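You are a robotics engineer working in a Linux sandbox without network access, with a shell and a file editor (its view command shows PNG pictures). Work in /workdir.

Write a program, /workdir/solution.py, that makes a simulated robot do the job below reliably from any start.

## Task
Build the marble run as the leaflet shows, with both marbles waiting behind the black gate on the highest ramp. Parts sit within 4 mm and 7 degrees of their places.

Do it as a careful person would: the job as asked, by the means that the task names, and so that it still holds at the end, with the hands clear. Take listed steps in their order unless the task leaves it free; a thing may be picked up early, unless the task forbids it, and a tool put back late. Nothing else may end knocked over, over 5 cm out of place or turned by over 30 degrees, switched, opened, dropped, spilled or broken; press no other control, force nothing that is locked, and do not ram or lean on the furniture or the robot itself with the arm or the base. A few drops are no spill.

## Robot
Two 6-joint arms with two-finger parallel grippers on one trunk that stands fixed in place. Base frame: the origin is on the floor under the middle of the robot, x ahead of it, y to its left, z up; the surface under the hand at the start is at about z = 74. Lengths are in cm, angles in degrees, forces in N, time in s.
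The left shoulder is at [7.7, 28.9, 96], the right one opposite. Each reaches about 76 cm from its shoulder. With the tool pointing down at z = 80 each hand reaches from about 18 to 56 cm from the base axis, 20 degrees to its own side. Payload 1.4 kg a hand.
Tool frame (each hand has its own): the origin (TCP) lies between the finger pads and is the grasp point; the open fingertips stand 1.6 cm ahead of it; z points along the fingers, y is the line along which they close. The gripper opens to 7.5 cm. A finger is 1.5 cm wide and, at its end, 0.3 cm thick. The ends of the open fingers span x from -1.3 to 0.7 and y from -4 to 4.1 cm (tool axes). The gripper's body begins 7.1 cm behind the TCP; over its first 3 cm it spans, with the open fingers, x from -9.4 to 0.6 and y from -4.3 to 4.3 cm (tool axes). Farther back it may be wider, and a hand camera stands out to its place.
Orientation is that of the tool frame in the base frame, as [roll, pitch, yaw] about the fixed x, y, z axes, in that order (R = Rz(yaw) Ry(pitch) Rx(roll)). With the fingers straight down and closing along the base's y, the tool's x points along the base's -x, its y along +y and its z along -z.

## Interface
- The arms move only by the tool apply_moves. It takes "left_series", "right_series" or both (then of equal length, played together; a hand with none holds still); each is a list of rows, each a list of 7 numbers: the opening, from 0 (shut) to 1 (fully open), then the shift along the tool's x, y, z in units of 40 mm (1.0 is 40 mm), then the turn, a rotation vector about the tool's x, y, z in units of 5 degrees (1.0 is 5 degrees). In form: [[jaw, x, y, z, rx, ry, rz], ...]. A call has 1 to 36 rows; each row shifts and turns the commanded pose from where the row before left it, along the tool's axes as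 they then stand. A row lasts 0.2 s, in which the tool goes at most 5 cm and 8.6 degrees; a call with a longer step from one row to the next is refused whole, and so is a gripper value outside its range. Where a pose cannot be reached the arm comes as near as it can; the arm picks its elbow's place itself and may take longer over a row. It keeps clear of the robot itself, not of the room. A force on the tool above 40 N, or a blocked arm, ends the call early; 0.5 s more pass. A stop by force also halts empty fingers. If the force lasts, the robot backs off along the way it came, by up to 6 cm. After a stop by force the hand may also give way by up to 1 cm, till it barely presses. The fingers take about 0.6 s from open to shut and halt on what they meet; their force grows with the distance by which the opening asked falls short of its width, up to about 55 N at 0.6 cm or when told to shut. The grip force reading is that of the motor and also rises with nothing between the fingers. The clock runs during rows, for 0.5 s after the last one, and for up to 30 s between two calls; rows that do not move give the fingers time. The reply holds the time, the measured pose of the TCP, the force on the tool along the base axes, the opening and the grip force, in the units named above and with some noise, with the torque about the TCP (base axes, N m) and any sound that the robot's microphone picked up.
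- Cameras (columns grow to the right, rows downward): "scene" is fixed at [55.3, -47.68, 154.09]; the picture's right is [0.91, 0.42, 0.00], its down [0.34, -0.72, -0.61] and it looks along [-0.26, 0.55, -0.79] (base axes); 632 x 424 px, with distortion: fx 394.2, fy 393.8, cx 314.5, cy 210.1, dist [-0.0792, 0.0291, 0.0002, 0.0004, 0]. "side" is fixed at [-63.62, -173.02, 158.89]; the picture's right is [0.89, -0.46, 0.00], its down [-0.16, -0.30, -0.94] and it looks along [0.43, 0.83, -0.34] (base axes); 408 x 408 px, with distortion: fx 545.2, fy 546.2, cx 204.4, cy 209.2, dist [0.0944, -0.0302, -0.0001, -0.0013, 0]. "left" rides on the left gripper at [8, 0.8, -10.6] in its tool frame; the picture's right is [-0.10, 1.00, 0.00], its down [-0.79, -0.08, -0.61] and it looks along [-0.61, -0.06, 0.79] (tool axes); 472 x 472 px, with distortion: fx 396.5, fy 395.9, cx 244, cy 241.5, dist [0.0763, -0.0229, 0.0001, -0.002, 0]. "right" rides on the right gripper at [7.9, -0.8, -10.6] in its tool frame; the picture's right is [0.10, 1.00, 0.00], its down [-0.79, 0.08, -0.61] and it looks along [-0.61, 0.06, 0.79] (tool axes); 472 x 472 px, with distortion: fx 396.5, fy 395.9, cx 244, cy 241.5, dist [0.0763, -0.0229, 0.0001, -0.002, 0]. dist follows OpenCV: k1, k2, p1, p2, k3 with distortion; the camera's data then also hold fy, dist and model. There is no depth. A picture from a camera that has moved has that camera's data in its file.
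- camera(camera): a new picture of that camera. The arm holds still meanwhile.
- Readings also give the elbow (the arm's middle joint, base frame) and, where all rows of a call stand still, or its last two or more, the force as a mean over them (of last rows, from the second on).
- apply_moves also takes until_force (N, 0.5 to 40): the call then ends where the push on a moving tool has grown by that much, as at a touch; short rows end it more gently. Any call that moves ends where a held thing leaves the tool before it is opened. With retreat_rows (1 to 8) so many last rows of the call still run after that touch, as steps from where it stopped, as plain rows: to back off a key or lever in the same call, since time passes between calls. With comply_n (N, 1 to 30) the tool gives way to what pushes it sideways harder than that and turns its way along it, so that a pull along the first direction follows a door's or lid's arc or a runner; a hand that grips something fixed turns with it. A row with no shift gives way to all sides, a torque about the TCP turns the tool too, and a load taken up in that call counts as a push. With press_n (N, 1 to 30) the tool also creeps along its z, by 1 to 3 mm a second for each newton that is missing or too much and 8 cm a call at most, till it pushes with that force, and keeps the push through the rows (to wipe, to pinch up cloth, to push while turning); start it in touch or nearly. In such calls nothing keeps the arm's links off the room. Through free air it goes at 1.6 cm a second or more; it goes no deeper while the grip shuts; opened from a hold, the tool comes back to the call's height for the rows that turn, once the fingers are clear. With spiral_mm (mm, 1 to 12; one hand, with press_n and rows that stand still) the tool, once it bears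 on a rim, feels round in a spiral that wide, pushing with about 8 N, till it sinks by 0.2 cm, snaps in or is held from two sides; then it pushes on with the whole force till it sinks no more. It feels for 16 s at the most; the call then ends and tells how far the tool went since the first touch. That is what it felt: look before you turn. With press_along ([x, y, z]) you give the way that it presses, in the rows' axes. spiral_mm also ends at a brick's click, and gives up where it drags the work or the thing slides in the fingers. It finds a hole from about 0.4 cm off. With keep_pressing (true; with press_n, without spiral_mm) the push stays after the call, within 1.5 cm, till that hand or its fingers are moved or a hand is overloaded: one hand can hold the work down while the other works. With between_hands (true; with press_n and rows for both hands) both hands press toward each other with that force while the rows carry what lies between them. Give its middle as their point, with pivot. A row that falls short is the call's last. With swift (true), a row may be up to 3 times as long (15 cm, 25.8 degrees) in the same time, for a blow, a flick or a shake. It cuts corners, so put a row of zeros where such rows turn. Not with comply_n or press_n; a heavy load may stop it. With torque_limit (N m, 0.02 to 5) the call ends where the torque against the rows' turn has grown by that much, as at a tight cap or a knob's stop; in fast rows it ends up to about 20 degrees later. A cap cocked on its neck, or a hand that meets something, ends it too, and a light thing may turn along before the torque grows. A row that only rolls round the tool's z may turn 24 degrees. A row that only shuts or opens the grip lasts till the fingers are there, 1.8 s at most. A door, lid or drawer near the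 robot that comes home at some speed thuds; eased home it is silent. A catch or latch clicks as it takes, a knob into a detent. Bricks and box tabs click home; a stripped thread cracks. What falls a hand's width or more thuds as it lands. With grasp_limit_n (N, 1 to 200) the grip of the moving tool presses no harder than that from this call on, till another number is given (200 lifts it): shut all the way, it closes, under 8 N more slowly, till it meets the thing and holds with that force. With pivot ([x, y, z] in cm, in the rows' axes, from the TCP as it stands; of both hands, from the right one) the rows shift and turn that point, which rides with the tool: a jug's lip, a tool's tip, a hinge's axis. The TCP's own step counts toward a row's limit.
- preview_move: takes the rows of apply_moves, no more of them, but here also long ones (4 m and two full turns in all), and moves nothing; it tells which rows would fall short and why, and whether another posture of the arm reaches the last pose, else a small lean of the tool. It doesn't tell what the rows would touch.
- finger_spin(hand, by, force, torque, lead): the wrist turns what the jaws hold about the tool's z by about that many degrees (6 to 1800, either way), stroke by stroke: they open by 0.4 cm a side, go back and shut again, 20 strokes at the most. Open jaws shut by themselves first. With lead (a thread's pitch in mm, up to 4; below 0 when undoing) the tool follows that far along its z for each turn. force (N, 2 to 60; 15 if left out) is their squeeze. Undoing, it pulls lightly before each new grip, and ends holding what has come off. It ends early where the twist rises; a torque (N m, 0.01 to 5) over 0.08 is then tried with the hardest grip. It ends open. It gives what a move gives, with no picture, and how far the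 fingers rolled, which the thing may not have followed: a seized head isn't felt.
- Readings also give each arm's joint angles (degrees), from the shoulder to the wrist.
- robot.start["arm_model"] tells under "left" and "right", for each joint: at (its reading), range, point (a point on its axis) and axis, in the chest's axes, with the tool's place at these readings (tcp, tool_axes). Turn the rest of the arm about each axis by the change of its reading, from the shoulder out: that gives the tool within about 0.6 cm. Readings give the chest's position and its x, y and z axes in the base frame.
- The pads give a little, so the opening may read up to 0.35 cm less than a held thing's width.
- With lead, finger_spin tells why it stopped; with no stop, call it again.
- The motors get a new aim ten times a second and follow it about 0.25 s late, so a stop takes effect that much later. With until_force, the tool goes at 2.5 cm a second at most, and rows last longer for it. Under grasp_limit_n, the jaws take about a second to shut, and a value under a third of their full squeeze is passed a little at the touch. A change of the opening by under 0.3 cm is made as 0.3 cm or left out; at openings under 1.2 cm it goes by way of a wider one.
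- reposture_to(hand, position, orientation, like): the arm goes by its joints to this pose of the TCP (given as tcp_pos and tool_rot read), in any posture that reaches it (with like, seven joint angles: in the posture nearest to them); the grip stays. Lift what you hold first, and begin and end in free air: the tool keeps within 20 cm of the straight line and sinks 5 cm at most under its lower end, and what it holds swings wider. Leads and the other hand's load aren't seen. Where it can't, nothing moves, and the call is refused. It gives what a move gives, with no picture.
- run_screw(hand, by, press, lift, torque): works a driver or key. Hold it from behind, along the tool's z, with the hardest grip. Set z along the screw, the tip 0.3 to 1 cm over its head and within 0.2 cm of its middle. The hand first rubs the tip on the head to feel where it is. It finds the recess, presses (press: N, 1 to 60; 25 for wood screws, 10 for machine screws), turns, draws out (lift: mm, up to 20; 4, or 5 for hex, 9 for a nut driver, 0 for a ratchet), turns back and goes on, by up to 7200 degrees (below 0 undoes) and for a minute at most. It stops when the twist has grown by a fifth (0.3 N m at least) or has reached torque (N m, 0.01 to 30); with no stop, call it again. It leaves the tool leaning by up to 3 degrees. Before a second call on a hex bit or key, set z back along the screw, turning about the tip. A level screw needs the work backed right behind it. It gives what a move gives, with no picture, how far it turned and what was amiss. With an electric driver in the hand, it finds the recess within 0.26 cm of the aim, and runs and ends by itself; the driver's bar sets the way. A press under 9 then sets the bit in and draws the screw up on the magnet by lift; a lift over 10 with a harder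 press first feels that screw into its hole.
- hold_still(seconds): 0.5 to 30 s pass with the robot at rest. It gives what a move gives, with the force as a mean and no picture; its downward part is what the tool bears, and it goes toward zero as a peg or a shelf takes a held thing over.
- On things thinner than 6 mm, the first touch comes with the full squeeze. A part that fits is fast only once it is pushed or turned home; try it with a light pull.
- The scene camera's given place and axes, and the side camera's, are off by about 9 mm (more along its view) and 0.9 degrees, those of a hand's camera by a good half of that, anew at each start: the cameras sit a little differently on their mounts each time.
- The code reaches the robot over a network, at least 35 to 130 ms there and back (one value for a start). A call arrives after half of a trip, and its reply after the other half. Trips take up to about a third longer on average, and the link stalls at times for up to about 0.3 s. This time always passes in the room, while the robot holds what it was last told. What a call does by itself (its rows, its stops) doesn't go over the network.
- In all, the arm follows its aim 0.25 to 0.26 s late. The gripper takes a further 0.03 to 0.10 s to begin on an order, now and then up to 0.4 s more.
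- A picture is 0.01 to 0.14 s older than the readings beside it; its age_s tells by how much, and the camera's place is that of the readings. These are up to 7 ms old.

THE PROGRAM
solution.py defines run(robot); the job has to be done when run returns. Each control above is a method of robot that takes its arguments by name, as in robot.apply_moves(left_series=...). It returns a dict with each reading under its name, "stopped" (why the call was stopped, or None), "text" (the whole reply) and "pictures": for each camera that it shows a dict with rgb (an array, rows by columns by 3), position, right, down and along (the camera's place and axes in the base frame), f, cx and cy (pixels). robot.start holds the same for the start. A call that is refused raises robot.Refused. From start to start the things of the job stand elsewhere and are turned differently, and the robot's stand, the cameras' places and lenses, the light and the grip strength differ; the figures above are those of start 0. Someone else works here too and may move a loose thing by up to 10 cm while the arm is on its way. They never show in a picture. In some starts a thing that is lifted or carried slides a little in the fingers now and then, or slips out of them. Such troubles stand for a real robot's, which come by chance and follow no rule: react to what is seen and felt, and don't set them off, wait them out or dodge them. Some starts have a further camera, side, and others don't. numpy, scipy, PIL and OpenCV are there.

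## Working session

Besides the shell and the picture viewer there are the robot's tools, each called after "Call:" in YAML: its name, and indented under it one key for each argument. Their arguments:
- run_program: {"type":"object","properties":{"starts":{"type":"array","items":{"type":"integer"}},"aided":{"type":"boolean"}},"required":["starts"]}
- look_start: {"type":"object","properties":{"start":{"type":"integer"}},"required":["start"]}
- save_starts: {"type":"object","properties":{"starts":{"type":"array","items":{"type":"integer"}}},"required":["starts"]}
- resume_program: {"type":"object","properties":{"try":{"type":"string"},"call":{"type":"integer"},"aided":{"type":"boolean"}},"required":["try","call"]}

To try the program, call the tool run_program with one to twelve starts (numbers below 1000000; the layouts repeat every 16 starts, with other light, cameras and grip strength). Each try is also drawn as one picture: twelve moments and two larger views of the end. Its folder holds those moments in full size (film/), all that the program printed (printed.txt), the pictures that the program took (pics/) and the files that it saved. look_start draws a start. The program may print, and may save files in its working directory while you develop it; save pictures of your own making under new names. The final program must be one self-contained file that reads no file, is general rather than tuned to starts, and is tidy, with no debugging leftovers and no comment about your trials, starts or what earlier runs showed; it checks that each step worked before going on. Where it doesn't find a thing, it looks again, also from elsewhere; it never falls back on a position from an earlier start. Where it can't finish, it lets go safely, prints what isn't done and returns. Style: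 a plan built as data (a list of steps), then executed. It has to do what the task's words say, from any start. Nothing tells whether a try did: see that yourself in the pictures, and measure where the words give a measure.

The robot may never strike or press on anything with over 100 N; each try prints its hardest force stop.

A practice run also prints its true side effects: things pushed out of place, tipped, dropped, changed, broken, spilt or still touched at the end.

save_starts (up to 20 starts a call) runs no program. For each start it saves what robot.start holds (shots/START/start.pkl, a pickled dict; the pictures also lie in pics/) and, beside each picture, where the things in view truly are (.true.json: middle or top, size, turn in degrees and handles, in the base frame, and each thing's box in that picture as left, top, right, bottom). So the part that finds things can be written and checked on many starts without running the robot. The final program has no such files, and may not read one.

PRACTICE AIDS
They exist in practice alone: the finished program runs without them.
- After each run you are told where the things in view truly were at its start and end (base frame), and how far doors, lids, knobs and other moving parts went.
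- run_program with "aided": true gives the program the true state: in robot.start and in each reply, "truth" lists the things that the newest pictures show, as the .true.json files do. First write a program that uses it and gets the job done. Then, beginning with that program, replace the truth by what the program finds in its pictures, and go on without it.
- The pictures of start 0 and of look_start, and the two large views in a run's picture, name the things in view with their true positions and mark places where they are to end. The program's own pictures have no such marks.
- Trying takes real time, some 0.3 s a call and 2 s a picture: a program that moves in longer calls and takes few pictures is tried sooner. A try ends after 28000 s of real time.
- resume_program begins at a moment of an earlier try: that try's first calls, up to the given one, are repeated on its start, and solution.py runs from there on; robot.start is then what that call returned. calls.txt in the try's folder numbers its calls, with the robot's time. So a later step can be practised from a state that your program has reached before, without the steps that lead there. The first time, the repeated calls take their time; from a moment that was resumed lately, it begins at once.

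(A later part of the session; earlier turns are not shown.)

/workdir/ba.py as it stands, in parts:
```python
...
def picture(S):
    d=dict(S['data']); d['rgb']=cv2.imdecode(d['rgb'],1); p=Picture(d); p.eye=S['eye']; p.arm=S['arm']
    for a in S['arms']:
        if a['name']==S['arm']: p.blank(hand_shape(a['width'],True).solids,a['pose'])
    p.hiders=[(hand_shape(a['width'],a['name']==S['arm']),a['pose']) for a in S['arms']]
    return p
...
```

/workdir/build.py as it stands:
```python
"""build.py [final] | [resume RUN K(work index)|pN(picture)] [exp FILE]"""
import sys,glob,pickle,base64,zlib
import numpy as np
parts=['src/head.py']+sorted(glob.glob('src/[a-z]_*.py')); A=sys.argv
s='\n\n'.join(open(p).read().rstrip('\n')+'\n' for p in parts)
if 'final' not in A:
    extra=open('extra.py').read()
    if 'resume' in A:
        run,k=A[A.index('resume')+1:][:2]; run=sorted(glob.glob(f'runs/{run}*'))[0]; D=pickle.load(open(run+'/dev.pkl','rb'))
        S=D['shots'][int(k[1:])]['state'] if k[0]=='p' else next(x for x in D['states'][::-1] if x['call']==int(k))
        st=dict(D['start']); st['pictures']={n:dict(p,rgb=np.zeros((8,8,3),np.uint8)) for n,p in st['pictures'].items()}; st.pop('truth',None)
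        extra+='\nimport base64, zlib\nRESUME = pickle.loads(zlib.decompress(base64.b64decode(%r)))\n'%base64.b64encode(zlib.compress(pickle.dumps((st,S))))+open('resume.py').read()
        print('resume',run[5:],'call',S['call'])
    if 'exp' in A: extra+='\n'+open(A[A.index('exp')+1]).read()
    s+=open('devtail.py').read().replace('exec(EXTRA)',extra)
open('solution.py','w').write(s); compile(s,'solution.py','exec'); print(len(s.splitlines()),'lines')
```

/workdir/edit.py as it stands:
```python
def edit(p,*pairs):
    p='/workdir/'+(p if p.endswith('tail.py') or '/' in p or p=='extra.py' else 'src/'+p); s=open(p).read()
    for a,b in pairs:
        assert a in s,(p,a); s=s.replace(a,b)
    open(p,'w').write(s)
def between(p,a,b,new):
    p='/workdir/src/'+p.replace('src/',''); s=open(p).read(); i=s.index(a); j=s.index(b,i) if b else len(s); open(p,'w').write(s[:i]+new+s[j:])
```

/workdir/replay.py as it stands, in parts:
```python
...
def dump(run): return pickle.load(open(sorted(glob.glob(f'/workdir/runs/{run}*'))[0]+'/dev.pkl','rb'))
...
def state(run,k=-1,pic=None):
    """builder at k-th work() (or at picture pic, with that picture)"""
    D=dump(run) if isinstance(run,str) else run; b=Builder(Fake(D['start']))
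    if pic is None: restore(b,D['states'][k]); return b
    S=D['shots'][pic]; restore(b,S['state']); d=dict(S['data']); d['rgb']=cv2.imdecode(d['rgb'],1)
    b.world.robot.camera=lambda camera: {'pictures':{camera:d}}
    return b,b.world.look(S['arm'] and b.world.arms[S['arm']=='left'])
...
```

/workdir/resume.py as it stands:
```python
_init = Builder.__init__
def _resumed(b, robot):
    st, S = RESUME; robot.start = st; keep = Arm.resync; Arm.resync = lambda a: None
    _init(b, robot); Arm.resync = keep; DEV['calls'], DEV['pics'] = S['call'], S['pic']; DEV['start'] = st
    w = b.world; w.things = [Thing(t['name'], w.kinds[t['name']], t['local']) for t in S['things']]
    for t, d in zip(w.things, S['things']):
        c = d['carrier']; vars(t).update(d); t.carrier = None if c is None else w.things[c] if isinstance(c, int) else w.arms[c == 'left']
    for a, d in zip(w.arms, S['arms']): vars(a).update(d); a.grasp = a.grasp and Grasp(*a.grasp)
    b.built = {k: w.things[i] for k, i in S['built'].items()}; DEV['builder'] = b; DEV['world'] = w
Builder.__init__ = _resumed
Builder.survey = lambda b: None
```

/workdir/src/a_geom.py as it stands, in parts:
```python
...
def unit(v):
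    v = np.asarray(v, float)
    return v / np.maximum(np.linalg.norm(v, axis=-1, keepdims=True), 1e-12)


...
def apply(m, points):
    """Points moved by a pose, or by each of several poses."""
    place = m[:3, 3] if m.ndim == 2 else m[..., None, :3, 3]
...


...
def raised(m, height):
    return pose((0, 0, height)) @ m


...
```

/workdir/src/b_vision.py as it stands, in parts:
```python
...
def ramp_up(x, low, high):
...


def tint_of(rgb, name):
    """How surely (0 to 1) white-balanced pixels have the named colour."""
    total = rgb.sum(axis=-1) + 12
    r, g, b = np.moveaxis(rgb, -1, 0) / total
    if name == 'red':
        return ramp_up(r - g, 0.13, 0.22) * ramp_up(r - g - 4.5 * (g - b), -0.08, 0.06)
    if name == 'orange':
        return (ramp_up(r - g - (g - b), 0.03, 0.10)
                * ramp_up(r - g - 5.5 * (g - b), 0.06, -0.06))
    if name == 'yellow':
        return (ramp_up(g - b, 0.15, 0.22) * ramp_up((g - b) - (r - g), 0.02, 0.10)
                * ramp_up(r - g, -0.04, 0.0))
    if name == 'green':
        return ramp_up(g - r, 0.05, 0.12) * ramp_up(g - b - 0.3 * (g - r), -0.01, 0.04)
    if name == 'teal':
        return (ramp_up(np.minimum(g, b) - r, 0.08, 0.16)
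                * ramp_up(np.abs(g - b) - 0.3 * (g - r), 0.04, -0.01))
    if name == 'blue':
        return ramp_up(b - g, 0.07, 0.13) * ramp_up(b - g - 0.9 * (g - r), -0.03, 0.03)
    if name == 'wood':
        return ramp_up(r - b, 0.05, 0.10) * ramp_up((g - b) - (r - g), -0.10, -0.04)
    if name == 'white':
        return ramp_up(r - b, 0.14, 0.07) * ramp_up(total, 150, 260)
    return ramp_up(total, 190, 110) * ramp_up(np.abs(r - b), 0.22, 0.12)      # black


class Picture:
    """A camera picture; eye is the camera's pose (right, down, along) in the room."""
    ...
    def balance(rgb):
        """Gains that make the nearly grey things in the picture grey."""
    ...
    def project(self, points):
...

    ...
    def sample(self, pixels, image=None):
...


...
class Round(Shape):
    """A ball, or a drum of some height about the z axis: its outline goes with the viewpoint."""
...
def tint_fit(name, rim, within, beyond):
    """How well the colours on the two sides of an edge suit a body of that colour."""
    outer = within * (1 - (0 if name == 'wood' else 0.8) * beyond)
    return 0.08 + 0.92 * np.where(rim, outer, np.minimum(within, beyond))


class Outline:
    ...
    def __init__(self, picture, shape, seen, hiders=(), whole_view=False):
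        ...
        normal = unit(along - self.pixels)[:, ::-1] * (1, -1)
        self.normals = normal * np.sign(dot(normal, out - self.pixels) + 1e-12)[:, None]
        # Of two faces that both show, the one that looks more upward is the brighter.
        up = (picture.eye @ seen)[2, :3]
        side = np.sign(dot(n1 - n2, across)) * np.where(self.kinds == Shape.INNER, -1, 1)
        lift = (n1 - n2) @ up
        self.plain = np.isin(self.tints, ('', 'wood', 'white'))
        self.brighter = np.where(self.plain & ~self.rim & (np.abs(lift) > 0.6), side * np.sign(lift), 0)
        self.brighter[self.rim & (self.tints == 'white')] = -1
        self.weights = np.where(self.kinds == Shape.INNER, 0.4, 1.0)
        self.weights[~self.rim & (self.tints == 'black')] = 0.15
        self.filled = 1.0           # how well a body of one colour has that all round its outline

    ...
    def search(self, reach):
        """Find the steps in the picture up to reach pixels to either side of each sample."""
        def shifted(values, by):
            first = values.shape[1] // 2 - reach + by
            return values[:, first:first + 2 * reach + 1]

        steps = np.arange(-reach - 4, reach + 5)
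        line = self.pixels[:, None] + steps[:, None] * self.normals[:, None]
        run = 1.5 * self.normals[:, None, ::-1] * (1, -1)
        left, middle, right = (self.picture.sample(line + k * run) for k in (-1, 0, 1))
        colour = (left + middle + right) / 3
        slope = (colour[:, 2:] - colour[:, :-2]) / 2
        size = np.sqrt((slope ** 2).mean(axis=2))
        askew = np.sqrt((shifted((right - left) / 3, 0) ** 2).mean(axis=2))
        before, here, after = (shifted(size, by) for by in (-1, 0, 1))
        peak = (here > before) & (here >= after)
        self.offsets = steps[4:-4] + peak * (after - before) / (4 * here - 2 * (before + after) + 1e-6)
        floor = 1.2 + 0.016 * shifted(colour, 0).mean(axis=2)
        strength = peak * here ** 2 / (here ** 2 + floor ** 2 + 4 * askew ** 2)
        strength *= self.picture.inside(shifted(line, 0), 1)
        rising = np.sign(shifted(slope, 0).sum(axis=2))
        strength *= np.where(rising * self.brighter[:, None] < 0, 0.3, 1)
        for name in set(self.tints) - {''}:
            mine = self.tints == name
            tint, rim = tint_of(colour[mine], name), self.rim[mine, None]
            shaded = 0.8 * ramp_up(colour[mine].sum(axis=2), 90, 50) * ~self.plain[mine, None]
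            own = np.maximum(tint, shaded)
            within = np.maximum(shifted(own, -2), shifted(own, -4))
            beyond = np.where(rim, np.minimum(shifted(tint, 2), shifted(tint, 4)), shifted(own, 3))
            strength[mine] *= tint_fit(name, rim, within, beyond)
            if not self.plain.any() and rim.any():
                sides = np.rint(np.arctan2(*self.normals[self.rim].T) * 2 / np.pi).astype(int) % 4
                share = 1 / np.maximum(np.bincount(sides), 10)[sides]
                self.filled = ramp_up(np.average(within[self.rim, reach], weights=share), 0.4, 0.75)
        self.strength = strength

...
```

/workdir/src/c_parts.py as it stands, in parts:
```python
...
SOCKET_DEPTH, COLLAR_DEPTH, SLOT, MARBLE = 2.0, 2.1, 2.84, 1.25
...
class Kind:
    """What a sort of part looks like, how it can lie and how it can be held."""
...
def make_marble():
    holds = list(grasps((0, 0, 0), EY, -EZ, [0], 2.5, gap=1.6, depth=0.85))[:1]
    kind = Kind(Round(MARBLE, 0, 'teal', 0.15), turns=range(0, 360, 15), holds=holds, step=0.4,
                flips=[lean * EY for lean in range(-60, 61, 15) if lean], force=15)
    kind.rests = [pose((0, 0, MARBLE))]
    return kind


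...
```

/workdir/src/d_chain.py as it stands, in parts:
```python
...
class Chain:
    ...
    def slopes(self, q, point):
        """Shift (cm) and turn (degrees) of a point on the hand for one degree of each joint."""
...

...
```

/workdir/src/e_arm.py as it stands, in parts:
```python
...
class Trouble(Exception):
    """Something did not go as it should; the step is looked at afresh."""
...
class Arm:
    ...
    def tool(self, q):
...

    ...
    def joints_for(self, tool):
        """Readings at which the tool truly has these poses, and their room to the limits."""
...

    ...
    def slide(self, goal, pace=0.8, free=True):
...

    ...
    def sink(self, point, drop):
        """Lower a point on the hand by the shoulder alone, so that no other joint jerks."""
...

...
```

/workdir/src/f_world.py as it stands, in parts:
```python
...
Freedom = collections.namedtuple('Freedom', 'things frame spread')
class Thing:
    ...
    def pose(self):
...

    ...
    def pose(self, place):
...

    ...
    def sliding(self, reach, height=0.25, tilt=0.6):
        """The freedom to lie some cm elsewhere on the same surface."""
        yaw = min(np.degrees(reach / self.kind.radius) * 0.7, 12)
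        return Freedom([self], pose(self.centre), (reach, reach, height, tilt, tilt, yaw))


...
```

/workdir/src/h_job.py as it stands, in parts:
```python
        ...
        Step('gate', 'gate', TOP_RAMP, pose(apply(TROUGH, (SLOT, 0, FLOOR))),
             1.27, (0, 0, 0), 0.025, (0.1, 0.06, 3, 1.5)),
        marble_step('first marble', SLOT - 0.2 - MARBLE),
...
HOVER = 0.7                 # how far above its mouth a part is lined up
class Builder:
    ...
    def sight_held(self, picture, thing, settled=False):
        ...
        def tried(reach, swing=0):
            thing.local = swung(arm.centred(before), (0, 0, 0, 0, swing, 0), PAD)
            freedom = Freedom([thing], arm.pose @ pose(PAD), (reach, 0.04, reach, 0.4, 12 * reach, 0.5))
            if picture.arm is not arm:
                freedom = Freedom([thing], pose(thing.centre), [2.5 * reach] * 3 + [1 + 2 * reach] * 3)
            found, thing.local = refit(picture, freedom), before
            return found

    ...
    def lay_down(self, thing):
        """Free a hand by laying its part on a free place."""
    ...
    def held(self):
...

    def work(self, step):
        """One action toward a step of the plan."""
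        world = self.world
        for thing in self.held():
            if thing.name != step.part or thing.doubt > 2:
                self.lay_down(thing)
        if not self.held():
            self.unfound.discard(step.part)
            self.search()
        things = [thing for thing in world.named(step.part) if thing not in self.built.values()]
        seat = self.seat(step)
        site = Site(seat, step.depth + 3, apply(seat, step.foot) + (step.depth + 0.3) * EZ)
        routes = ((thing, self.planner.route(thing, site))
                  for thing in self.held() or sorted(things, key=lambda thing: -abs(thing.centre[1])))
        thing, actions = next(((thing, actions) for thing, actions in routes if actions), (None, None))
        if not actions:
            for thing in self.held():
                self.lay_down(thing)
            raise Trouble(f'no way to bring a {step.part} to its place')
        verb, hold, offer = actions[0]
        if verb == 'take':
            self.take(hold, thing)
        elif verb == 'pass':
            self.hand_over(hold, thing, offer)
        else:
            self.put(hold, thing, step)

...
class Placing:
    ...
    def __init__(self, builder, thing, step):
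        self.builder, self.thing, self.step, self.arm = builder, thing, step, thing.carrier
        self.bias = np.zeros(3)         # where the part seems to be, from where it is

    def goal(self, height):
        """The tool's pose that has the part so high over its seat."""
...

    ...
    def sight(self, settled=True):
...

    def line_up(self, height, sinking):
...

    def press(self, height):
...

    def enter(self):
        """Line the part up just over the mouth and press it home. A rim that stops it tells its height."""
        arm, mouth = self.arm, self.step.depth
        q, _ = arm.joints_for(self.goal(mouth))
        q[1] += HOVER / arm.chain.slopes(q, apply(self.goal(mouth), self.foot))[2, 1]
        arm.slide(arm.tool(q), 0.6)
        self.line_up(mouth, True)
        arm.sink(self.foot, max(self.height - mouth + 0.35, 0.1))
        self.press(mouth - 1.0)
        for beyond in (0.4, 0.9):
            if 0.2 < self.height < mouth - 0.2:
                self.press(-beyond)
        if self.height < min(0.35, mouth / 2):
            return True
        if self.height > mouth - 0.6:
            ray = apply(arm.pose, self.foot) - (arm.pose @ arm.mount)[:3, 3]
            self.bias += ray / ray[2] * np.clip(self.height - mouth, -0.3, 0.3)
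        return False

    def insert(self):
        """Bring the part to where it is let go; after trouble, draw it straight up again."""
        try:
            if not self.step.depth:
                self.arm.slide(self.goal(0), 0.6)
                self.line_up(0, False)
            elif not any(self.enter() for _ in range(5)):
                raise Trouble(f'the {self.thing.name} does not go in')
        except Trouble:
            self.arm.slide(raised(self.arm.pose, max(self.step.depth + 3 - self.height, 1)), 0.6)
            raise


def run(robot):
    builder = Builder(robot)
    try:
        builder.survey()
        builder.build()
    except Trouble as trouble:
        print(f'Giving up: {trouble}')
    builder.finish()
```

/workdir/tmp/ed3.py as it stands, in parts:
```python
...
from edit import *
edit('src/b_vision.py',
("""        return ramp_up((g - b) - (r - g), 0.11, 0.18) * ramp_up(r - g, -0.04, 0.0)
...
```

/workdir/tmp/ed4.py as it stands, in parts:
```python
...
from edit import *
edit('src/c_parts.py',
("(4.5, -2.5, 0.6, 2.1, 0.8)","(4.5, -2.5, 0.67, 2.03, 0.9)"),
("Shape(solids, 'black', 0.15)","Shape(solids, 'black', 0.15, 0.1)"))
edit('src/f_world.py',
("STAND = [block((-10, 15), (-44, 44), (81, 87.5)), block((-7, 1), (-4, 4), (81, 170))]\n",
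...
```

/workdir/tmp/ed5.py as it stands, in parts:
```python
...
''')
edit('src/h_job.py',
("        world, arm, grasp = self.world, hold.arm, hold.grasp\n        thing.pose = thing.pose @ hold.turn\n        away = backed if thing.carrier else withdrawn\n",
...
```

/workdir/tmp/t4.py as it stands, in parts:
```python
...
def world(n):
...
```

```bash
cd /workdir && python3 - <<'E'
import sys; sys.path.insert(0,'/workdir')
from edit import *
edit('src/b_vision.py',("return ramp_up(total, 190, 110) * ramp_up(np.abs(r - b), 0.22, 0.12)      # black","return ramp_up(total, 300, 200) * ramp_up(np.abs(r - b), 0.2, 0.1)        # black"),
("outer = within * (1 - (0 if name == 'wood' else 0.8) * beyond)","outer = within * (1 - {'wood': 0, 'black': 0.4}.get(name, 0.8) * beyond)"),
("        self.brighter[self.rim & (self.tints == 'white')] = -1\n","        self.brighter[self.rim & (self.tints == 'white')] = -1\n        self.brighter[self.rim & (self.tints == 'black')] = 1\n"))
edit('src/c_parts.py',("    kind = Kind(Round(MARBLE, 0, 'teal', 0.15), turns","    shape = Round(0.965 * MARBLE, 0, 'teal', 0.15)       # its very rim mirrors the surroundings\n    kind = Kind(shape, turns"))
edit('src/f_world.py',("        return Freedom([self], pose(self.centre), (reach, reach, height, tilt, tilt, yaw))",
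 "        height = min(height, 0.07 * self.kind.radius) if self.name == 'marble' else height\n        return Freedom([self], pose(self.centre), (reach, reach, height, tilt, tilt, yaw))"))
edit('src/h_job.py',("                freedom = Freedom([thing], pose(thing.centre), [2.5 * reach] * 3 + [1 + 2 * reach] * 3)",
 "                freedom = Freedom([thing], pose(thing.centre, picture.eye[:3, :3]),\n                                  (0.3 + reach, 0.3 + reach, 0.3, 1.5, 1.5, 1.5))"),
("1.27, (0, 0, 0), 0.025,","1.27, (0, 0, 0), 0.04,"))
between('h_job.py','    def enter(self):','def run(robot)','''    def enter(self):
        """Line the part up just over the mouth and press it home."""
        arm, mouth = self.arm, self.step.depth
        q, _ = arm.joints_for(self.goal(mouth))
        q[1] += HOVER / arm.chain.slopes(q, apply(self.goal(mouth), self.foot))[2, 1]
        arm.slide(arm.tool(q), 0.6)
        self.line_up(mouth, True)
        arm.sink(self.foot, max(self.height - mouth + 0.35, 0.1))
        self.press(mouth - 1.0)
        for beyond in (0.4, 0.9):
            if 0.2 < self.height < mouth - 0.2:
                self.press(-beyond)
        return self.height < min(0.35, mouth / 2)

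    def seek(self):
        """Try for the mouth. The camera judges distance worst, so each new try is nearer or farther.

        Seen from above, the height at which a rim stops the part tells which of the two.
        """
        arm, mouth = self.arm, self.step.depth
        for nth in range(1, 7):
            if self.enter():
                return
            ray = apply(arm.pose, self.foot) - (arm.pose @ arm.mount)[:3, 3]
            if nth < 3 and ray[2] < -0.5 * np.linalg.norm(ray) and self.height > mouth - 0.6:
                self.bias += ray / ray[2] * np.clip(self.height - mouth, -0.3, 0.3)
            else:
                self.bias = unit(ray * (1, 1, 0)) * next(self.offsets)
            arm.slide(self.goal(mouth + 1.6), 0.6)
            self.sight()
        raise Trouble(f'the {self.thing.name} does not go in')

    def insert(self):
        """Bring the part to where it is let go; after trouble, draw it straight up again."""
        try:
            if self.step.depth:
                self.seek()
            else:
                self.arm.slide(self.goal(0), 0.6)
                self.line_up(0, False)
        except Trouble:
            self.arm.slide(raised(self.arm.pose, max(self.step.depth + 3 - self.height, 1)), 0.6)
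            raise


''')
edit('src/h_job.py',("        self.bias = np.zeros(3)         # where the part seems to be, from where it is\n","        self.bias = np.zeros(3)         # where the part seems to be, from where it is\n        self.offsets = itertools.cycle((-0.14, 0.14, -0.28, 0.28, 0))\n"))
E
python3 build.py resume 023 500
```

```text
resume 023_start0 call 500
2476 lines
```

Call:
resume_program:
  try: "023_start0"
  call: 500
  aided: true

```text
start 0: the program ran to its end; ended at 1107 s after 37 calls; force stops 0; side effects: none; picture: runs/024_start0/film.png
truly, at the start (base frame, cm): marble run base middle [41.3, -2.3, 75.5], turned -94.0 degrees; catch cup middle [31.9, -22.5, 76.3], turned -93.0 degrees; red post middle [45.4, -22.8, 83.2], turned -93.0 degrees; wooden ramp middle [24.0, 22.4, 78.4], turned -71.0 degrees; yellow post middle [45.0, -30.3, 81.4], turned -93.0 degrees; wooden ramp middle [30.1, 24.5, 78.4], turned -71.0 degrees; green post middle [39.4, -22.4, 79.6], turned -93.0 degrees; wooden ramp middle [36.1, 26.6, 78.4], turned -71.0 degrees; blue post middle [35.7, -30.2, 77.8], turned 119.0 degrees; wooden ramp middle [43.7, 23.7, 78.1], turned -68.0 degrees; start gate middle [31.5, -30.5, 76.7], turned -93.0 degrees; glass marble middle [21.9, -11.6, 75.2], turned 93.0 degrees; glass marble middle [24.3, -28.1, 76.3], turned -93.0 degrees; ramp board middle [32.3, 25.3, 75.6], turned -71.0 degrees; post board middle [34.2, -26.2, 75.1], turned -93.0 degrees; marble run leaflet middle [66.9, 4.3, 87.3], turned -95.0 degrees
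truly, at the end (base frame, cm): marble run base middle [41.3, -2.3, 75.5], turned -94.0 degrees; catch cup middle [47.4, -8.8, 78.0], turned 113.0 degrees; red post middle [47.2, -3.7, 82.9], turned -94.0 degrees; wooden ramp middle [47.2, -4.3, 92.4], turned 86.0 degrees; yellow post middle [42.7, 3.6, 81.1], turned -3.0 degrees; wooden ramp middle [35.4, -0.3, 85.2], turned -94.0 degrees; green post middle [35.4, -0.9, 79.3], turned -4.0 degrees; wooden ramp middle [39.3, -8.2, 81.6], turned -4.0 degrees; blue post middle [39.9, -8.2, 77.5], turned 86.0 degrees; wooden ramp middle [43.3, 3.6, 88.8], turned 177.0 degrees; start gate middle [47.4, -0.9, 93.4], turned 86.0 degrees; glass marble middle [47.5, -2.3, 93.0], turned -20.0 degrees; glass marble middle [24.3, -28.1, 76.3], turned -93.0 degrees
second marble: no way to bring a marble to its place
second marble: no way to bring a marble to its place
second marble: no way to bring a marble to its place
second marble: no way to bring a marble to its place
second marble: no way to bring a marble to its place
second marble: no way to bring a marble to its place
second marble: no way to bring a marble to its place
second marble: no way to bring a marble to its place
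second marble: no way to bring a marble to its place
Giving up: no way to bring a marble to its place
Not done: second marble
[537c 182p 11s] end, robot time 1107.3
```

```bash
cd /workdir && ./lg 024 WORK -v | grep -v "pulse\|follow" | cut -c1-170 | head -32; python3 view.py 024 4 0.6 174 178 179 180
```

```text
[500c 169p] WORK gate
[500c 169p] route gate [29.56 -2.39 100.22] ['put right 1.7 [-. .5 3.4] [. -.5 -.9]']
[502c 170p] . see h 4.15 miss [.3 .04 1.64 -2.78 -.57] held .84/76 [-.02 -.02 .06] build .72/530 [.12 .05 .1]
[504c 171p] . see h 1.63 miss [.01 -.03 -.18 .04 .21] held .59/76 [-. -. -.] build .71/554 [-.03 .02 .02]
[504c 171p] lined up h 1.63 [.01 -.03 -.18 .04 .21] bias [. . .] TRUE [-1.82 5.99 18.4] yaw -180 tilt 2 err [.02 .19 .03] base [41.3, -2.3]-94
[508c 172p] . see h .09 miss [-.04 . -1.4 .86 .44] held .53/40 [. . .] build .71/577 [-.1 .08 .]
[508c 172p] pressed to .27: h .09 F [-1.2 -1.1 -1.6] slid [. . .] TRUE [-1.72 5.99 16.8] yaw -180 tilt 1 err [-.01 .14 .03] base [41.3, -2.3]-94
[509c 172p] grip right 2.6 2.61
[511c 173p] CHECK gate .78/82 [-.07 -. .01 .6 3.63 .03] TRUE [-1.92 5.98 16.8] yaw -179 tilt 4 err [.08 .16 -.07] base [41.3, -2.3]-94
[511c 173p] . parts ram .74/424 ram .81/78
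[511c 173p] WORK first marble
[511c 173p] route marble [24.85 -27.9 75.63] None
[511c 173p] route marble [22.66 -11.74 75.25] ['take right 1.7 [-.2 . .8] [. . -1.]', 'put right 2.1 [-.2 . .8] [. . -1.]']
[514c 174p] loose marble [22.6 -11.7 75.18] .80/51 [-.06 .04 -.07 . . .02]
[516c 175p] loose marble [22.62 -11.71 75.15] .72/51 [.02 -.01 -.03 -. . .]
[520c 175p] grip right 0 2.38
[522c 176p] held by right .76/34 [.08 -. -.27 . -.06 .]
[522c 176p] WORK first marble
[522c 176p] route marble [22.51 -11.89 79.9] ['put right 2.5 [-.1 . .6] [-. . -1.]']
[525c 177p] . see h 3.45 miss [.16 -.47 2.26 -2.76 -.31] held .40/35 [.04 -.03 -.01] build .72/573 [.02 -.11 -.03]
[527c 178p] . see h -.34 miss [-.16 -.12 -.03 .15 -.51] held .45/35 [-.23 .24 .06] build .69/579 [-.04 .04 .04]
[529c 179p] . see h -.41 miss [.06 .18 .41 -.3 .38] held .41/35 [. . .] build .71/590 [-.03 .02 .03]
[531c 180p] . see h -.37 miss [-. .01 .01 -.12 .24] held .47/35 [. . -.] build .73/585 [.01 -.01 -.]
[533c 181p] . see h -.36 miss [-.01 .01 -.04 -.18 .31] held .49/35 [. . -.] build .72/585 [. -.02 -.]
[533c 181p] lined up h -.36 [-.01 .01 -.04 -.18 .31] bias [. . .] TRUE [2.99 5.92 17.9] yaw 115 tilt 44 err [-.01 .35 -.09] base [41.3, -2.3]-94
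[534c 181p] grip right 6.1 6.08
[536c 182p] CHECK first marble .57/43 [-.04 -.02 .08 . . -.] TRUE [-.43 6.18 16.4] yaw 74 tilt 127 err [.02 .03 -.1] base [41.3, -2.3]-94
[536c 182p] . parts red .43/10 gat .56/96 ram .73/407 ram .66/64
[536c 182p] WORK second marble
[536c 182p] route marble [24.85 -27.9 75.63] None
[536c 182p] TROUBLE no way to bring a marble to its place
[536c 182p] WORK second marble
174; right; marbl 0.80/51
178; right; marbl 0.45/35; base+blue +green+yello+red p+cup+gate+ramp+ramp+ramp+ramp 0.69/579
179; right; marbl 0.43/35; base+blue +green+yello+red p+cup+gate+ramp+ramp+ramp+ramp 0.71/590
180; right; marbl 0.46/35; base+blue +green+yello+red p+cup+gate+ramp+ramp+ramp+ramp 0.73/585
```

View /workdir/tmp/m.png

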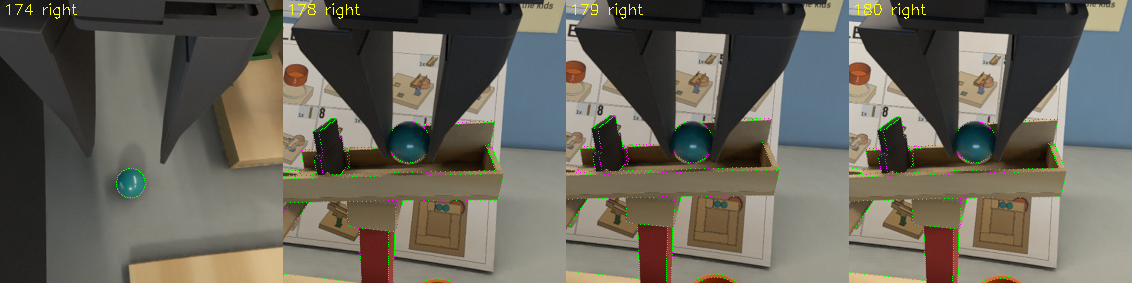

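```bash
cd /workdir && cat > tmp/r2.py <<'E'
import sys; sys.path.insert(0,'/workdir')
from replay import *
D=dump('024')
b,p=state(D,pic=179); m=b.held()[0]; c=p.project(m.centre); print(c, Picture.balance(np.float32(cv2.imdecode(D['shots'][179]['data']['rgb'],1))))
for a in range(0,360,45):
    d=np.array([math.cos(math.radians(a)),math.sin(math.radians(a))]); r=np.array([20,28,31,33,35,38])
    v=p.sample((c+r[:,None]*d)[None])[0]; print(a,*[tuple(map(int,x)) for x in v],tint_of(v,'teal').round(1))
E
python3 tmp/r2.py;  python3 view.py 024 2 3.0 179:0@150,180,270,300 176:1@150,180,270,300
```

```text
[260.82 234.64] [0.95 0.99 1.04]
0 (5, 37, 47) (1, 25, 30) (1, 17, 20) (1, 13, 15) (3, 11, 13) (7, 13, 14) [0.7 1.  1.  1.  1.  0.4]
45 (1, 26, 33) (1, 15, 20) (1, 11, 14) (15, 20, 21) (100, 101, 99) (147, 147, 143) [1.  0.7 0.6 0.  0.  0. ]
90 (0, 24, 32) (12, 24, 27) (28, 37, 41) (51, 60, 64) (110, 117, 122) (137, 143, 145) [0.7 0.8 0.  0.  0.  0. ]
135 (1, 22, 29) (1, 16, 19) (5, 16, 18) (30, 37, 36) (45, 47, 42) (26, 24, 14) [0.5 1.  1.  0.  0.  0. ]
180 (2, 32, 39) (0, 13, 17) (2, 10, 13) (3, 9, 11) (17, 21, 22) (21, 21, 21) [1.  0.6 0.6 0.6 0.  0. ]
225 (17, 63, 69) (27, 57, 60) (35, 54, 51) (46, 56, 49) (43, 46, 38) (29, 21, 10) [1.  1.  0.3 0.  0.  0. ]
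270 (19, 61, 68) (11, 44, 50) (10, 34, 38) (19, 33, 33) (35, 37, 31) (74, 62, 44) [1.  1.  1.  0.7 0.  0. ]
315 (18, 50, 58) (23, 46, 49) (30, 44, 43) (53, 54, 43) (98, 86, 64) (56, 41, 23) [1.  1.  0.2 0.  0.  0. ]
179; right; marbl 0.41/35
176; right; marbl 0.76/34
```

View /workdir/tmp/m.png

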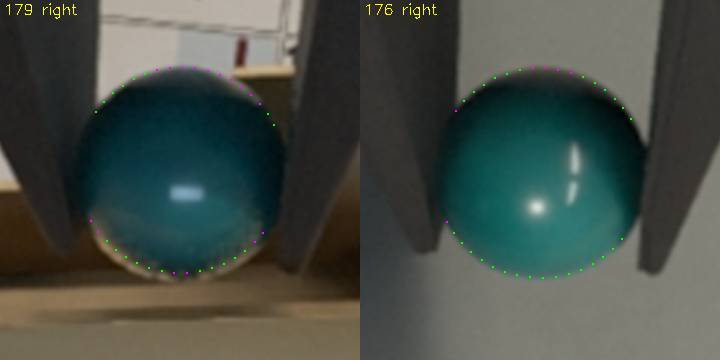

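```bash
cd /workdir && python3 - <<'E'
import sys; sys.path.insert(0,'/workdir')
from edit import *
edit('src/b_vision.py',("ramp_up(np.abs(g - b) - 0.3 * (g - r), 0.04, -0.01))","ramp_up(np.abs(g - b) - 0.4 * (g - r), 0.04, -0.01))"),
("steps = np.arange(-reach - 4, reach + 5)","steps = np.arange(-reach - 7, reach + 8)"),
("self.offsets = steps[4:-4] +","self.offsets = steps[7:-7] +"),
("within = np.maximum(shifted(own, -2), shifted(own, -4))","within = np.max([shifted(own, -k) for k in ((2, 4, 7) if name == 'teal' else (2, 4))], axis=0)"))
edit('src/c_parts.py',("gap=1.6, depth=0.85))[:1]","gap=1.6, depth=0.9))[:1]"))
edit('src/h_job.py',("""            for thing in self.held():
                self.lay_down(thing)
            raise Trouble(f'no way""","""            for thing in self.held() or things:
                (self.lay_down if thing.carrier else world.forget)(thing)
            raise Trouble(f'no way"""))
E
cat tmp/t2.py; echo ------; cat tmp/t3.py
```

```text
import sys; sys.path.insert(0,'/workdir')
from dev import *
load('a_geom','b_vision','c_parts','d_chain','e_arm','f_world','g_plan','h_job')
class Fake:
    class Refused(Exception): pass
    def __init__(s,n): s.start=start(n)
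    def reposture_to(s,**k): return s.start
    def camera(s,camera): return s.start
f0=World.refit; L=[]
def rf(w,p,*a,**k):
    f=f0(w,p,*a,**k); t=list(f.poses)[0]; L.append((t.name,apply(f.poses[t],t.kind.middle),yaw_of(f.poses[t]),f.match,f.share,f.count,f.score)); return f
World.refit=rf
for n in map(int,sys.argv[1:]):
    b=Builder(Fake(n)); w=b.world; T=truth(n); p=w.look(); print('\nstart',n,end=' ')
    for name in [*FIXTURES, *(name for name in PARTS if name not in HOMES)]:
        L.clear(); t0=time.time(); w.discover(p,[name]); out=[]
        for nm,c,yaw,m,sh,cn,sc in sorted(L,key=lambda l:-(l[3]-.12)*l[4])[:2]:
            tr=min((x for x in T if nm.split()[-1] in x['name'] and nm.split()[0] in x['name']),key=lambda x:np.linalg.norm(c[:2]-x['centre'][:2]),default={'centre':[0,0]})
            out.append(f"{'*' if np.linalg.norm(c[:2]-tr['centre'][:2])<2.6 else ''}{m*100:.0f}")
        print(f'|{name[:6]}','MISS' if w.missing(name) else '',*out,end='')
------
import sys; sys.path.insert(0,'/workdir')
from dev import *
load('a_geom','b_vision','c_parts','d_chain','e_arm','f_world','g_plan','h_job')
class Fake:
    class Refused(Exception): pass
    def __init__(s,n): s.start=start(n)
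    def reposture_to(s,**k): return s.start
    def camera(s,camera): return s.start
ims=[]
for n in map(int,sys.argv[1:]):
    b=Builder(Fake(n)); w=b.world; T=truth(n); p=w.look(); w.discover(p,FIXTURES)
    im=np.clip(p.rgb,0,255).astype(np.uint8)
    for t in w.things:
        for u in Outline(p,t.kind.shape,inverse(p.eye)@t.pose).pixels: im[int(u[1]+.5),int(u[0]+.5)]=(255,0,0)
        tr=[x for x in T if t.name in x['name']]
        print(n,t.name,t.centre,round(yaw_of(t.pose)),[(x['centre'],x['yaw']) for x in tr])
    for a in w.arms:
        for c,r in zip(a.balls(a.q),BALL_RADII):
            u=p.project(c); cv2.circle(im,tuple(np.rint(u).astype(int)),int(r*p.focal[0]/apply(inverse(p.eye),c)[2]),(0,255,0),1)
    ims.append(im)
sheet(ims,2)
```

```bash
cd /workdir && (python3 tmp/t2.py 0 1 2 3 4 5 6 7 16 17 > tmp/o1 & python3 tmp/t2.py 8 9 10 11 12 13 14 15 18 19 > tmp/o2; wait; cat tmp/o1 tmp/o2 | sed 's/  */ /g'); python3 build.py
```

```text
start 0 |base *50 *36|post b *37 24|ramp b *41 31|leafle *32 23|blue p *57 0|green *63 *3|yellow *64 0|red po *67 *58|cup *32 0|marble *94 *85
start 1 |base *46 *43|post b *41 *27|ramp b *34 *32|leafle 29 25|blue p *55 0|green *54 6|yellow *65 *48|red po *56 *56|cup *44 0|marble *66 *52
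start 2 |base *58 *46|post b *38 22|ramp b *34 30|leafle 34 34|blue p *53 9|green *57 2|yellow *60 *11|red po *65 19|cup *48 0|marble *85 *72
start 3 |base *54 *44|post b *40 25|ramp b *41 37|leafle 34 25|blue p *53 *53|green *58 *55|yellow *68 0|red po *61 13|cup *39 0|marble *92 *78
start 4 |base *53 *37|post b *24 19|ramp b *43 33|leafle *30 29|blue p *55 18|green *53 *50|yellow *64 *64|red po *74 *48|cup *34 0|marble *74 *72
start 5 |base *60 *46|post b *37 23|ramp b 45 38|leafle 33 24|blue p *34 0|green *66 *64|yellow *71 12|red po *76 *41|cup *36 *12|marble *85 *79
start 6 |base *50 35|post b *36 *22|ramp b 51 39|leafle 34 21|blue p *58 *6|green *59 *51|yellow *46 28|red po *60 *60|cup *45 0|marble *87 *80
start 7 |base *56 *38|post b *35 24|ramp b 56 60|leafle 36 27|blue p *74 7|green *82 0|yellow *82 0|red po *88 0|cup *50 1|marble *84 *83
start 16 |base *59 *44|post b *40 22|ramp b *37 40|leafle *19 18|blue p *69 0|green *82 *48|yellow *87 27|red po *85 39|cup *48 9|marble *88 *70
start 17 |base *54 *50|post b *39 24|ramp b *31 *30|leafle *33 *30|blue p *47 12|green *53 *0|yellow MISS *46 *46|red po *68 *63|cup *30 31|marble *92 *792462 lines
bash:  5444 Killed                     python3 tmp/t2.py 8 9 10 11 12 13 14 15 18 19 > tmp/o2
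```

Call:
run_program:
  starts: [1,2]
  aided: true

```text
start 1: the program ran to its end; ended at 1712 s after 563 calls; force stops 0; side effects: none; picture: runs/025_start1/film.png
truly, at the start (base frame, cm): marble run base middle [38.0, 2.0, 75.5], turned 46.0 degrees; catch cup middle [35.7, -20.8, 76.3], turned -91.0 degrees; red post middle [49.2, -20.6, 83.2], turned -91.0 degrees; wooden ramp middle [32.4, 27.8, 78.4], turned -90.0 degrees; yellow post middle [49.0, -28.1, 81.4], turned -91.0 degrees; wooden ramp middle [38.8, 27.8, 78.4], turned -90.0 degrees; green post middle [43.2, -20.5, 79.6], turned -91.0 degrees; wooden ramp middle [45.2, 27.8, 78.4], turned -90.0 degrees; blue post middle [43.0, -28.0, 77.8], turned -91.0 degrees; wooden ramp middle [51.6, 27.8, 78.4], turned -90.0 degrees; start gate middle [35.5, -28.8, 76.7], turned -91.0 degrees; glass marble middle [27.6, -16.6, 76.1], turned 42.0 degrees; glass marble middle [28.2, -26.7, 76.3], turned -91.0 degrees; ramp board middle [41.2, 27.8, 75.6], turned -90.0 degrees; post board middle [38.1, -24.4, 75.1], turned -91.0 degrees; marble run leaflet middle [72.4, 7.3, 87.3], turned -105.0 degrees
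truly, at the end (base frame, cm): marble run base middle [38.0, 2.0, 75.5], turned 46.0 degrees; catch cup middle [37.3, 10.9, 78.0], turned 90.0 degrees; red post middle [49.2, -20.6, 83.2], turned -91.0 degrees; wooden ramp middle [32.4, 27.8, 78.4], turned -90.0 degrees; yellow post middle [49.0, -28.1, 81.4], turned -91.0 degrees; wooden ramp middle [38.8, 27.8, 78.4], turned -90.0 degrees; green post middle [43.2, -20.5, 79.6], turned -91.0 degrees; wooden ramp middle [45.2, 27.8, 78.4], turned -90.0 degrees; blue post middle [43.0, -28.0, 77.8], turned -91.0 degrees; wooden ramp middle [51.6, 27.8, 78.4], turned -90.0 degrees; start gate middle [35.5, -28.8, 76.7], turned -91.0 degrees; glass marble middle [27.6, -16.6, 76.1], turned 42.0 degrees; glass marble middle [28.2, -26.7, 76.3], turned -91.0 degrees
blue post: the blue post is not where it was
blue post: no way to bring a blue post to its place
blue post: the left arm was stopped: stopped in row 15 (left hand): the arm was blocked; the commanded pose is now the measured one
blue post: no way to bring a blue post to its place
blue post: no way to bring a blue post to its place
blue post: no way to bring a blue post to its place
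blue post: no way to bring a blue post to its place
blue post: no way to bring a blue post to its place
blue post: no way to bring a blue post to its place
Giving up: no way to bring a blue post to its place
Not done: blue post, ramp on the blue post, green post, ramp on the green post, yellow post, ramp on the yellow post, red post, ramp on the red post, gate, first marble, second marble
[563c 243p 479s] end, robot time 1712.1

start 2: the program ran to its end; ended at 2112 s after 926 calls; force stops 0; side effects: none; picture: runs/025_start2/film.png
truly, at the start (base frame, cm): marble run base middle [44.0, 4.0, 75.5], turned 153.0 degrees; catch cup middle [41.0, -21.9, 76.3], turned -90.0 degrees; red post middle [54.5, -21.4, 83.2], turned -90.0 degrees; wooden ramp middle [34.5, 29.4, 78.4], turned -93.0 degrees; yellow post middle [54.6, -28.9, 81.4], turned -90.0 degrees; wooden ramp middle [40.8, 29.1, 78.4], turned -93.0 degrees; green post middle [48.5, -21.4, 79.6], turned -90.0 degrees; wooden ramp middle [47.2, 28.7, 78.4], turned -93.0 degrees; blue post middle [48.6, -28.9, 77.8], turned -90.0 degrees; wooden ramp middle [53.6, 28.4, 78.4], turned -93.0 degrees; start gate middle [41.1, -29.9, 76.7], turned -90.0 degrees; glass marble middle [29.3, -14.4, 75.2], turned 56.0 degrees; glass marble middle [33.8, -27.9, 76.3], turned -90.0 degrees; ramp board middle [43.2, 29.0, 75.6], turned -93.0 degrees; post board middle [43.6, -25.4, 75.1], turned -90.0 degrees
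truly, at the end (base frame, cm): marble run base middle [44.0, 4.0, 75.5], turned 153.0 degrees; catch cup middle [35.6, 0.8, 78.0], turned -162.0 degrees; red post middle [40.4, -0.9, 82.9], turned -27.0 degrees; wooden ramp middle [39.4, 8.1, 81.6], turned -117.0 degrees; yellow post middle [48.9, 0.4, 81.1], turned -27.0 degrees; wooden ramp middle [48.2, 8.6, 85.2], turned 153.0 degrees; green post middle [47.6, 8.9, 79.3], turned -27.0 degrees; wooden ramp middle [48.6, -0.2, 88.8], turned 63.0 degrees; blue post middle [39.1, 7.6, 77.5], turned 153.0 degrees; wooden ramp middle [39.8, -0.6, 92.4], turned -27.0 degrees; start gate middle [42.9, -2.2, 93.4], turned -27.0 degrees; glass marble middle [39.4, -0.4, 93.3], turned 177.0 degrees; glass marble middle [41.4, -1.8, 93.0], turned 143.0 degrees
ramp on the yellow post: the base is not where it was
first marble: the marble does not sit right
first marble: the marble does not sit right
first marble: no way to bring a marble to its place
first marble: the marble is not where it was
first marble: no way to bring a marble to its place
first marble: no way to bring a marble to its place
first marble: no way to bring a marble to its place
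first marble: no way to bring a marble to its place
first marble: the marble is not where it was
Giving up: the marble is not where it was
Not done: first marble, second marble
[926c 355p 196s] end, robot time 2111.8
```

```bash
cd /workdir; cat > lg <<'E'
#!/bin/bash
# lg RUN[_startN] [from-pattern] [-v]
f=$(ls -d /workdir/runs/$1* | head -1)/log.txt
sed -n "/${2:-WORK}/,\$p" $f | grep -v "^  \|Traceback" | { if [ "$3" = -v ]; then cat; else grep -v "\]   \. "; fi; } | sed 's/np.float64//g; s/  */ /g; s/\[ /[/g; s/ \]/]/g; s/\([ [-]\)0\./\1./g; s/ base \[[0-9., -]*\][-0-9]*$//' | cut -c1-200
E
./lg 025_start1 "." | grep -v calib | head -40; ./lg 025_start2 "WORK first" | head -30
```

```text
[0c 0p 1s] resync right
[1c 0p 1s] resync left
[18c 6p 12s] mount [.23 -.42 .94 .13 .09 .05] .8590325584318694 642
[22c 7p 19s] resync left
[32c 12p 21s] mount [-.21 .01 -.87 -.25 -.14 -.09] .8709205785272178 650
[35c 13p 29s] WORK cup
[35c 13p 31s] route cup [34.95 -20.95 76.12] ['take right 1.8 [.2 . 2.3] [. . -1.]', 'put right 1.1 [.2 . 2.3] [. . -1.]']
[38c 14p 31s] loose cup [34.68 -20.89 76.18] .75/162 [-.27 .06 .06 .14 .33 -.]
[40c 15p 31s] loose cup [34.62 -20.86 76.18] .75/163 [-. -.01 -. .2 .43 -.]
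[42c 15p 31s] grip right 0 5.78
[44c 16p 32s] held by right .67/153 [.03 .01 -.01 -.05 .19 -.]
[44c 16p 32s] WORK cup
[44c 16p 33s] route cup [34.65 -20.89 80.65] ['put right 1.2 [.2 . 2.3] [-. . -1.]']
[56c 21p 34s] lined up h 1.24 [.02 .02 -.02 -.26 -.03] bias [. . .] TRUE [6.2 6.68 2.6] yaw 44 tilt 1 err [.05 -.07 .04]
[60c 22p 34s] pressed to -.58: h -.01 F [1.3 1.9 .1] slid [. -. .] TRUE [5.92 6.69 1.4] yaw 44 tilt 0 err [.03 -.1 -.01]
[61c 22p 34s] grip right 7.5 7.49
[63c 23p 35s] CHECK cup .73/136 [-.06 .01 -.03 .19 .01 -.] TRUE [5.92 6.69 1.4] yaw 44 tilt 0 err [.08 -.09 -.]
[63c 23p 35s] WORK blue post
[63c 23p 35s] route blue post [42.21 -27.98 77.75] ['take right 1.2 [-.5 . 2.] [.6 . -.8]', 'put right 1.2 [-.5 . 2.] [.6 . -.8]']
[66c 24p 36s] forget blue post [42.21 -27.98 77.75]
[66c 24p 36s] TROUBLE the blue post is not where it was
[66c 24p 36s] WORK blue post
[88c 34p 58s] resync left
[96c 37p 63s] resync right
[132c 52p 94s] route blue post [44.76 -24.44 76.11] None
[132c 52p 94s] forget blue post [44.76 -24.44 76.11]
[132c 52p 94s] TROUBLE no way to bring a blue post to its place
[132c 52p 94s] WORK blue post
[156c 63p 118s] resync left
[201c 82p 160s] STOP apply_moves stopped in row 15 (left hand): the arm was blocked; the commanded pose is now the measured one t: 607.8 | left_tcp_pos: [26.9, 47.24, 95.51] | left_tool_rot: [-168.1, 
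[201c 82p 160s] resync left
[202c 82p 160s] TROUBLE the left arm was stopped: stopped in row 15 (left hand): the arm was blocked; the commanded pose is now the measured one
[202c 82p 160s] WORK blue post
[213c 87p 172s] resync right
[274c 114p 227s] TROUBLE no way to bring a blue post to its place
[274c 114p 227s] WORK blue post
[346c 146p 289s] TROUBLE no way to bring a blue post to its place
[346c 146p 289s] WORK blue post
[386c 164p 325s] route blue post [44.32 -29.09 76.08] None
[386c 164p 325s] forget blue post [44.32 -29.09 76.08]
[417c 146p 100s] WORK first marble
[417c 146p 100s] route marble [32.27 -28.21 76.15] ['take right 1.4 [-.2 . .9] [. . -1.]', 'put right 1.4 [-.2 . .9] [. . -1.]']
[420c 147p 100s] loose marble [32.67 -28.17 76.22] .87/51 [.26 -.05 .05 -. . -.]
[422c 148p 100s] loose marble [32.7 -28.21 76.22] .84/51 [.02 -. . -. . -.]
[425c 148p 100s] grip right 0 2.38
[427c 149p 101s] held by right .79/38 [.26 -.01 -.36 .01 .14 .]
[427c 149p 101s] WORK first marble
[427c 149p 101s] route marble [32.15 -28.17 80.88] ['put right 1.2 [.1 . .6] [. . -1.]']
[436c 153p 103s] lined up h -.15 [-.03 -.02 -.06 .14 .05] bias [. . .] TRUE [2.95 5.88 18.] yaw -180 tilt 15 err [-.05 -.06 .23]
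[437c 153p 103s] grip right 6.1 6.08
[439c 154p 103s] CHECK first marble .78/47 [-.08 -.2 .54 -. -. -.] TRUE [-.4 5.86 16.4] yaw 3 tilt 151 err [-.03 .02 .07]
[441c 155p 104s] CHECK first marble .72/51 [-.29 -.27 .91 -. -. -.] TRUE [-.4 5.86 16.4] yaw 3 tilt 151 err [-.09 -.04 -.05]
[441c 155p 104s] TROUBLE the marble does not sit right
[441c 155p 104s] WORK first marble
[441c 155p 105s] route marble [28.09 -14.44 75.25] ['take right 1.2 [-.2 . .9] [. . -1.]', 'put right 2.2 [-.2 . .9] [. . -1.]']
[444c 156p 105s] loose marble [28.08 -14.64 75.29] .77/51 [-.01 -.2 .04 . -. -.01]
[446c 157p 105s] loose marble [28.12 -14.52 75.13] .77/51 [.04 .12 -.15 . . .01]
[448c 157p 105s] grip right 0 2.38
[450c 158p 105s] held by right .90/36 [.14 -. -.28 . .03 .]
[450c 158p 105s] WORK first marble
[450c 158p 106s] route marble [27.84 -14.8 79.81] ['put right 2.6 [. . .7] [. . -1.]']
[455c 159p 107s] resync right
[476c 169p 111s] lined up h 1.34 [-.38 .05 1.98 -1.04 .44] bias [. . .] TRUE [2.77 5.79 19.2] yaw 27 tilt 32 err [-.09 -.09 .42]
[477c 169p 111s] grip right 6.1 6.08
[479c 170p 112s] CHECK first marble .64/44 [.03 -.35 .08 . -. -.] TRUE [-.32 6.35 16.4] yaw -10 tilt 161 err [-.13 -.44 .03]
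[482c 171p 112s] CHECK first marble .62/34 [-.24 -.51 .54 . -. -.] TRUE [-.32 6.35 16.4] yaw -10 tilt 161 err [-.11 -.49 .05]
[482c 171p 112s] TROUBLE the marble does not sit right
[482c 171p 112s] WORK first marble
[482c 171p 113s] route marble [40.21 -1.93 93.48] None
[482c 171p 114s] route marble [40.26 -1.56 93.71] None
```

```bash
cd /workdir && python3 view.py 025_start1 3 0.8 7 24:all 25:none; ./lg 025_start2 "\[450c" -v | head -24 | cut -c1-150
```

```text
7; right; post  0.69/242; blue  0.28/102; green 0.51/156; yello 0.69/218; red p 0.62/244; cup 0.55/168; marbl 0.84/28; gate 0.84/81
24; right; blue +green+yello+red p+marbl+marbl+post +gate 0.32/576; blue  0.06/81; blue  0.06/81; blue  0.00/108; blue  0.16/88; blue  0.00/115; blue  0.13/88; blue  0.00/0; blue  0.00/0; blue  0.00/0; blue  0.00/0; blue  0.00/0; blue  0.00/0; blue  0.00/0
25; None
[450c 158p 105s] held by right .90/36 [.14 -. -.28 . .03 .]
[450c 158p 105s] WORK first marble
[450c 158p 106s] route marble [27.84 -14.8 79.81] ['put right 2.6 [. . .7] [. . -1.]']
[451c 158p 106s] . follow right [.01 -.07 -1.48 .8 .29 .]
[454c 159p 107s] . see h 2.98 miss [-.14 -.21 4.04 -2.54 .12] held .84/37 [.08 -.12 .02] build .69/1276 [-. -.04 .06]
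[455c 159p 107s] resync right
[456c 159p 107s] . follow right [-.01 -.44 -1.01 .38 2.6 .08]
[457c 160p 107s] . see h 1.66 miss [-.6 .21 3.23 2.11 .4] held .78/37 [. -. .] build .59/1271 [-.05 .01 -.06]
[458c 160p 107s] . pulse [. .21 . .33 -1.5 .2] -> [-.03 -.06 .1 -.12 -.13 .09] K [1. .4 .87 1.]
[459c 161p 107s] . see h 1.37 miss [-.65 .3 1.6 .58 .71] held .76/37 [. -. -.] build .60/1261 [.01 -.01 -.01]
[460c 161p 107s] . pulse [. .15 . .35 -1.5 -.24] -> [-. .01 -.08 .11 -.1 -.4] K [1.12 .6 1.07 .96]
[461c 162p 108s] . see h 1.40 miss [-.58 .25 2.1 .68 .35] held .77/37 [. -. .] build .60/1251 [.01 . .02]
[462c 162p 108s] . pulse [. .19 . .31 -1.5 .] -> [.03 -. -.04 .17 -.08 -.01] K [1.19 .77 1.27]
[463c 163p 108s] . see h 1.45 miss [-.61 .27 2.76 .48 .35] held .76/37 [. -. .] build .60/1249 [-.01 .02 .]
[464c 163p 108s] . pulse [. .17 . .26 -1.5 .17] -> [.14 -.02 .02 .02 -.11 .1] K [1.27 .87 1.47 1.09]
[465c 164p 109s] . see h 1.46 miss [-.42 .17 2.71 .3 .39] held .75/37 [. -. .] build .61/1259 [-.07 .08 -.02]
[466c 164p 109s] . pulse [. .29 . .26 -1.5 .25] -> [-.18 .02 -.06 .32 -.21 .4] K [1.35 1.05 1.67 1.14]
[467c 165p 109s] . see h 1.49 miss [-.4 .18 3.26 .64 .82] held .74/37 [. -. -.] build .60/1244 [.11 -.12 -.03]
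[468c 165p 109s] . pulse [. .27 .19 . -1.5 .17] -> [.05 -.04 -.04 -.02 -.18 .1] K [1.47 1. 1.87 1.02]
[469c 166p 110s] . see h 1.46 miss [-.41 .19 2.73 -.05 .8] held .73/37 [. -. -.] build .61/1261 [-.04 .06 .02]
[470c 166p 110s] . pulse [. .27 .19 .04 -1.5 .] -> [.04 . -.07 .02 -.11 .] K [1.61 1.13 1. 1.9]
[471c 167p 110s] . see h 1.42 miss [-.39 .18 2.12 -.22 .76] held .74/37 [. -. .] build .60/1258 [-.01 .01 .02]
[472c 167p 110s] . pulse [. .29 .2 .07 -1.5 -.16] -> [.12 -.02 -.05 .27 -.2 -.01] K [1.72 1.28 1.01 1.9 .84]
[473c 168p 111s] . see h 1.48 miss [-.37 .17 3.22 .28 .73] held .72/37 [. -. -.] build .60/1263 [-.08 .08 .]
```

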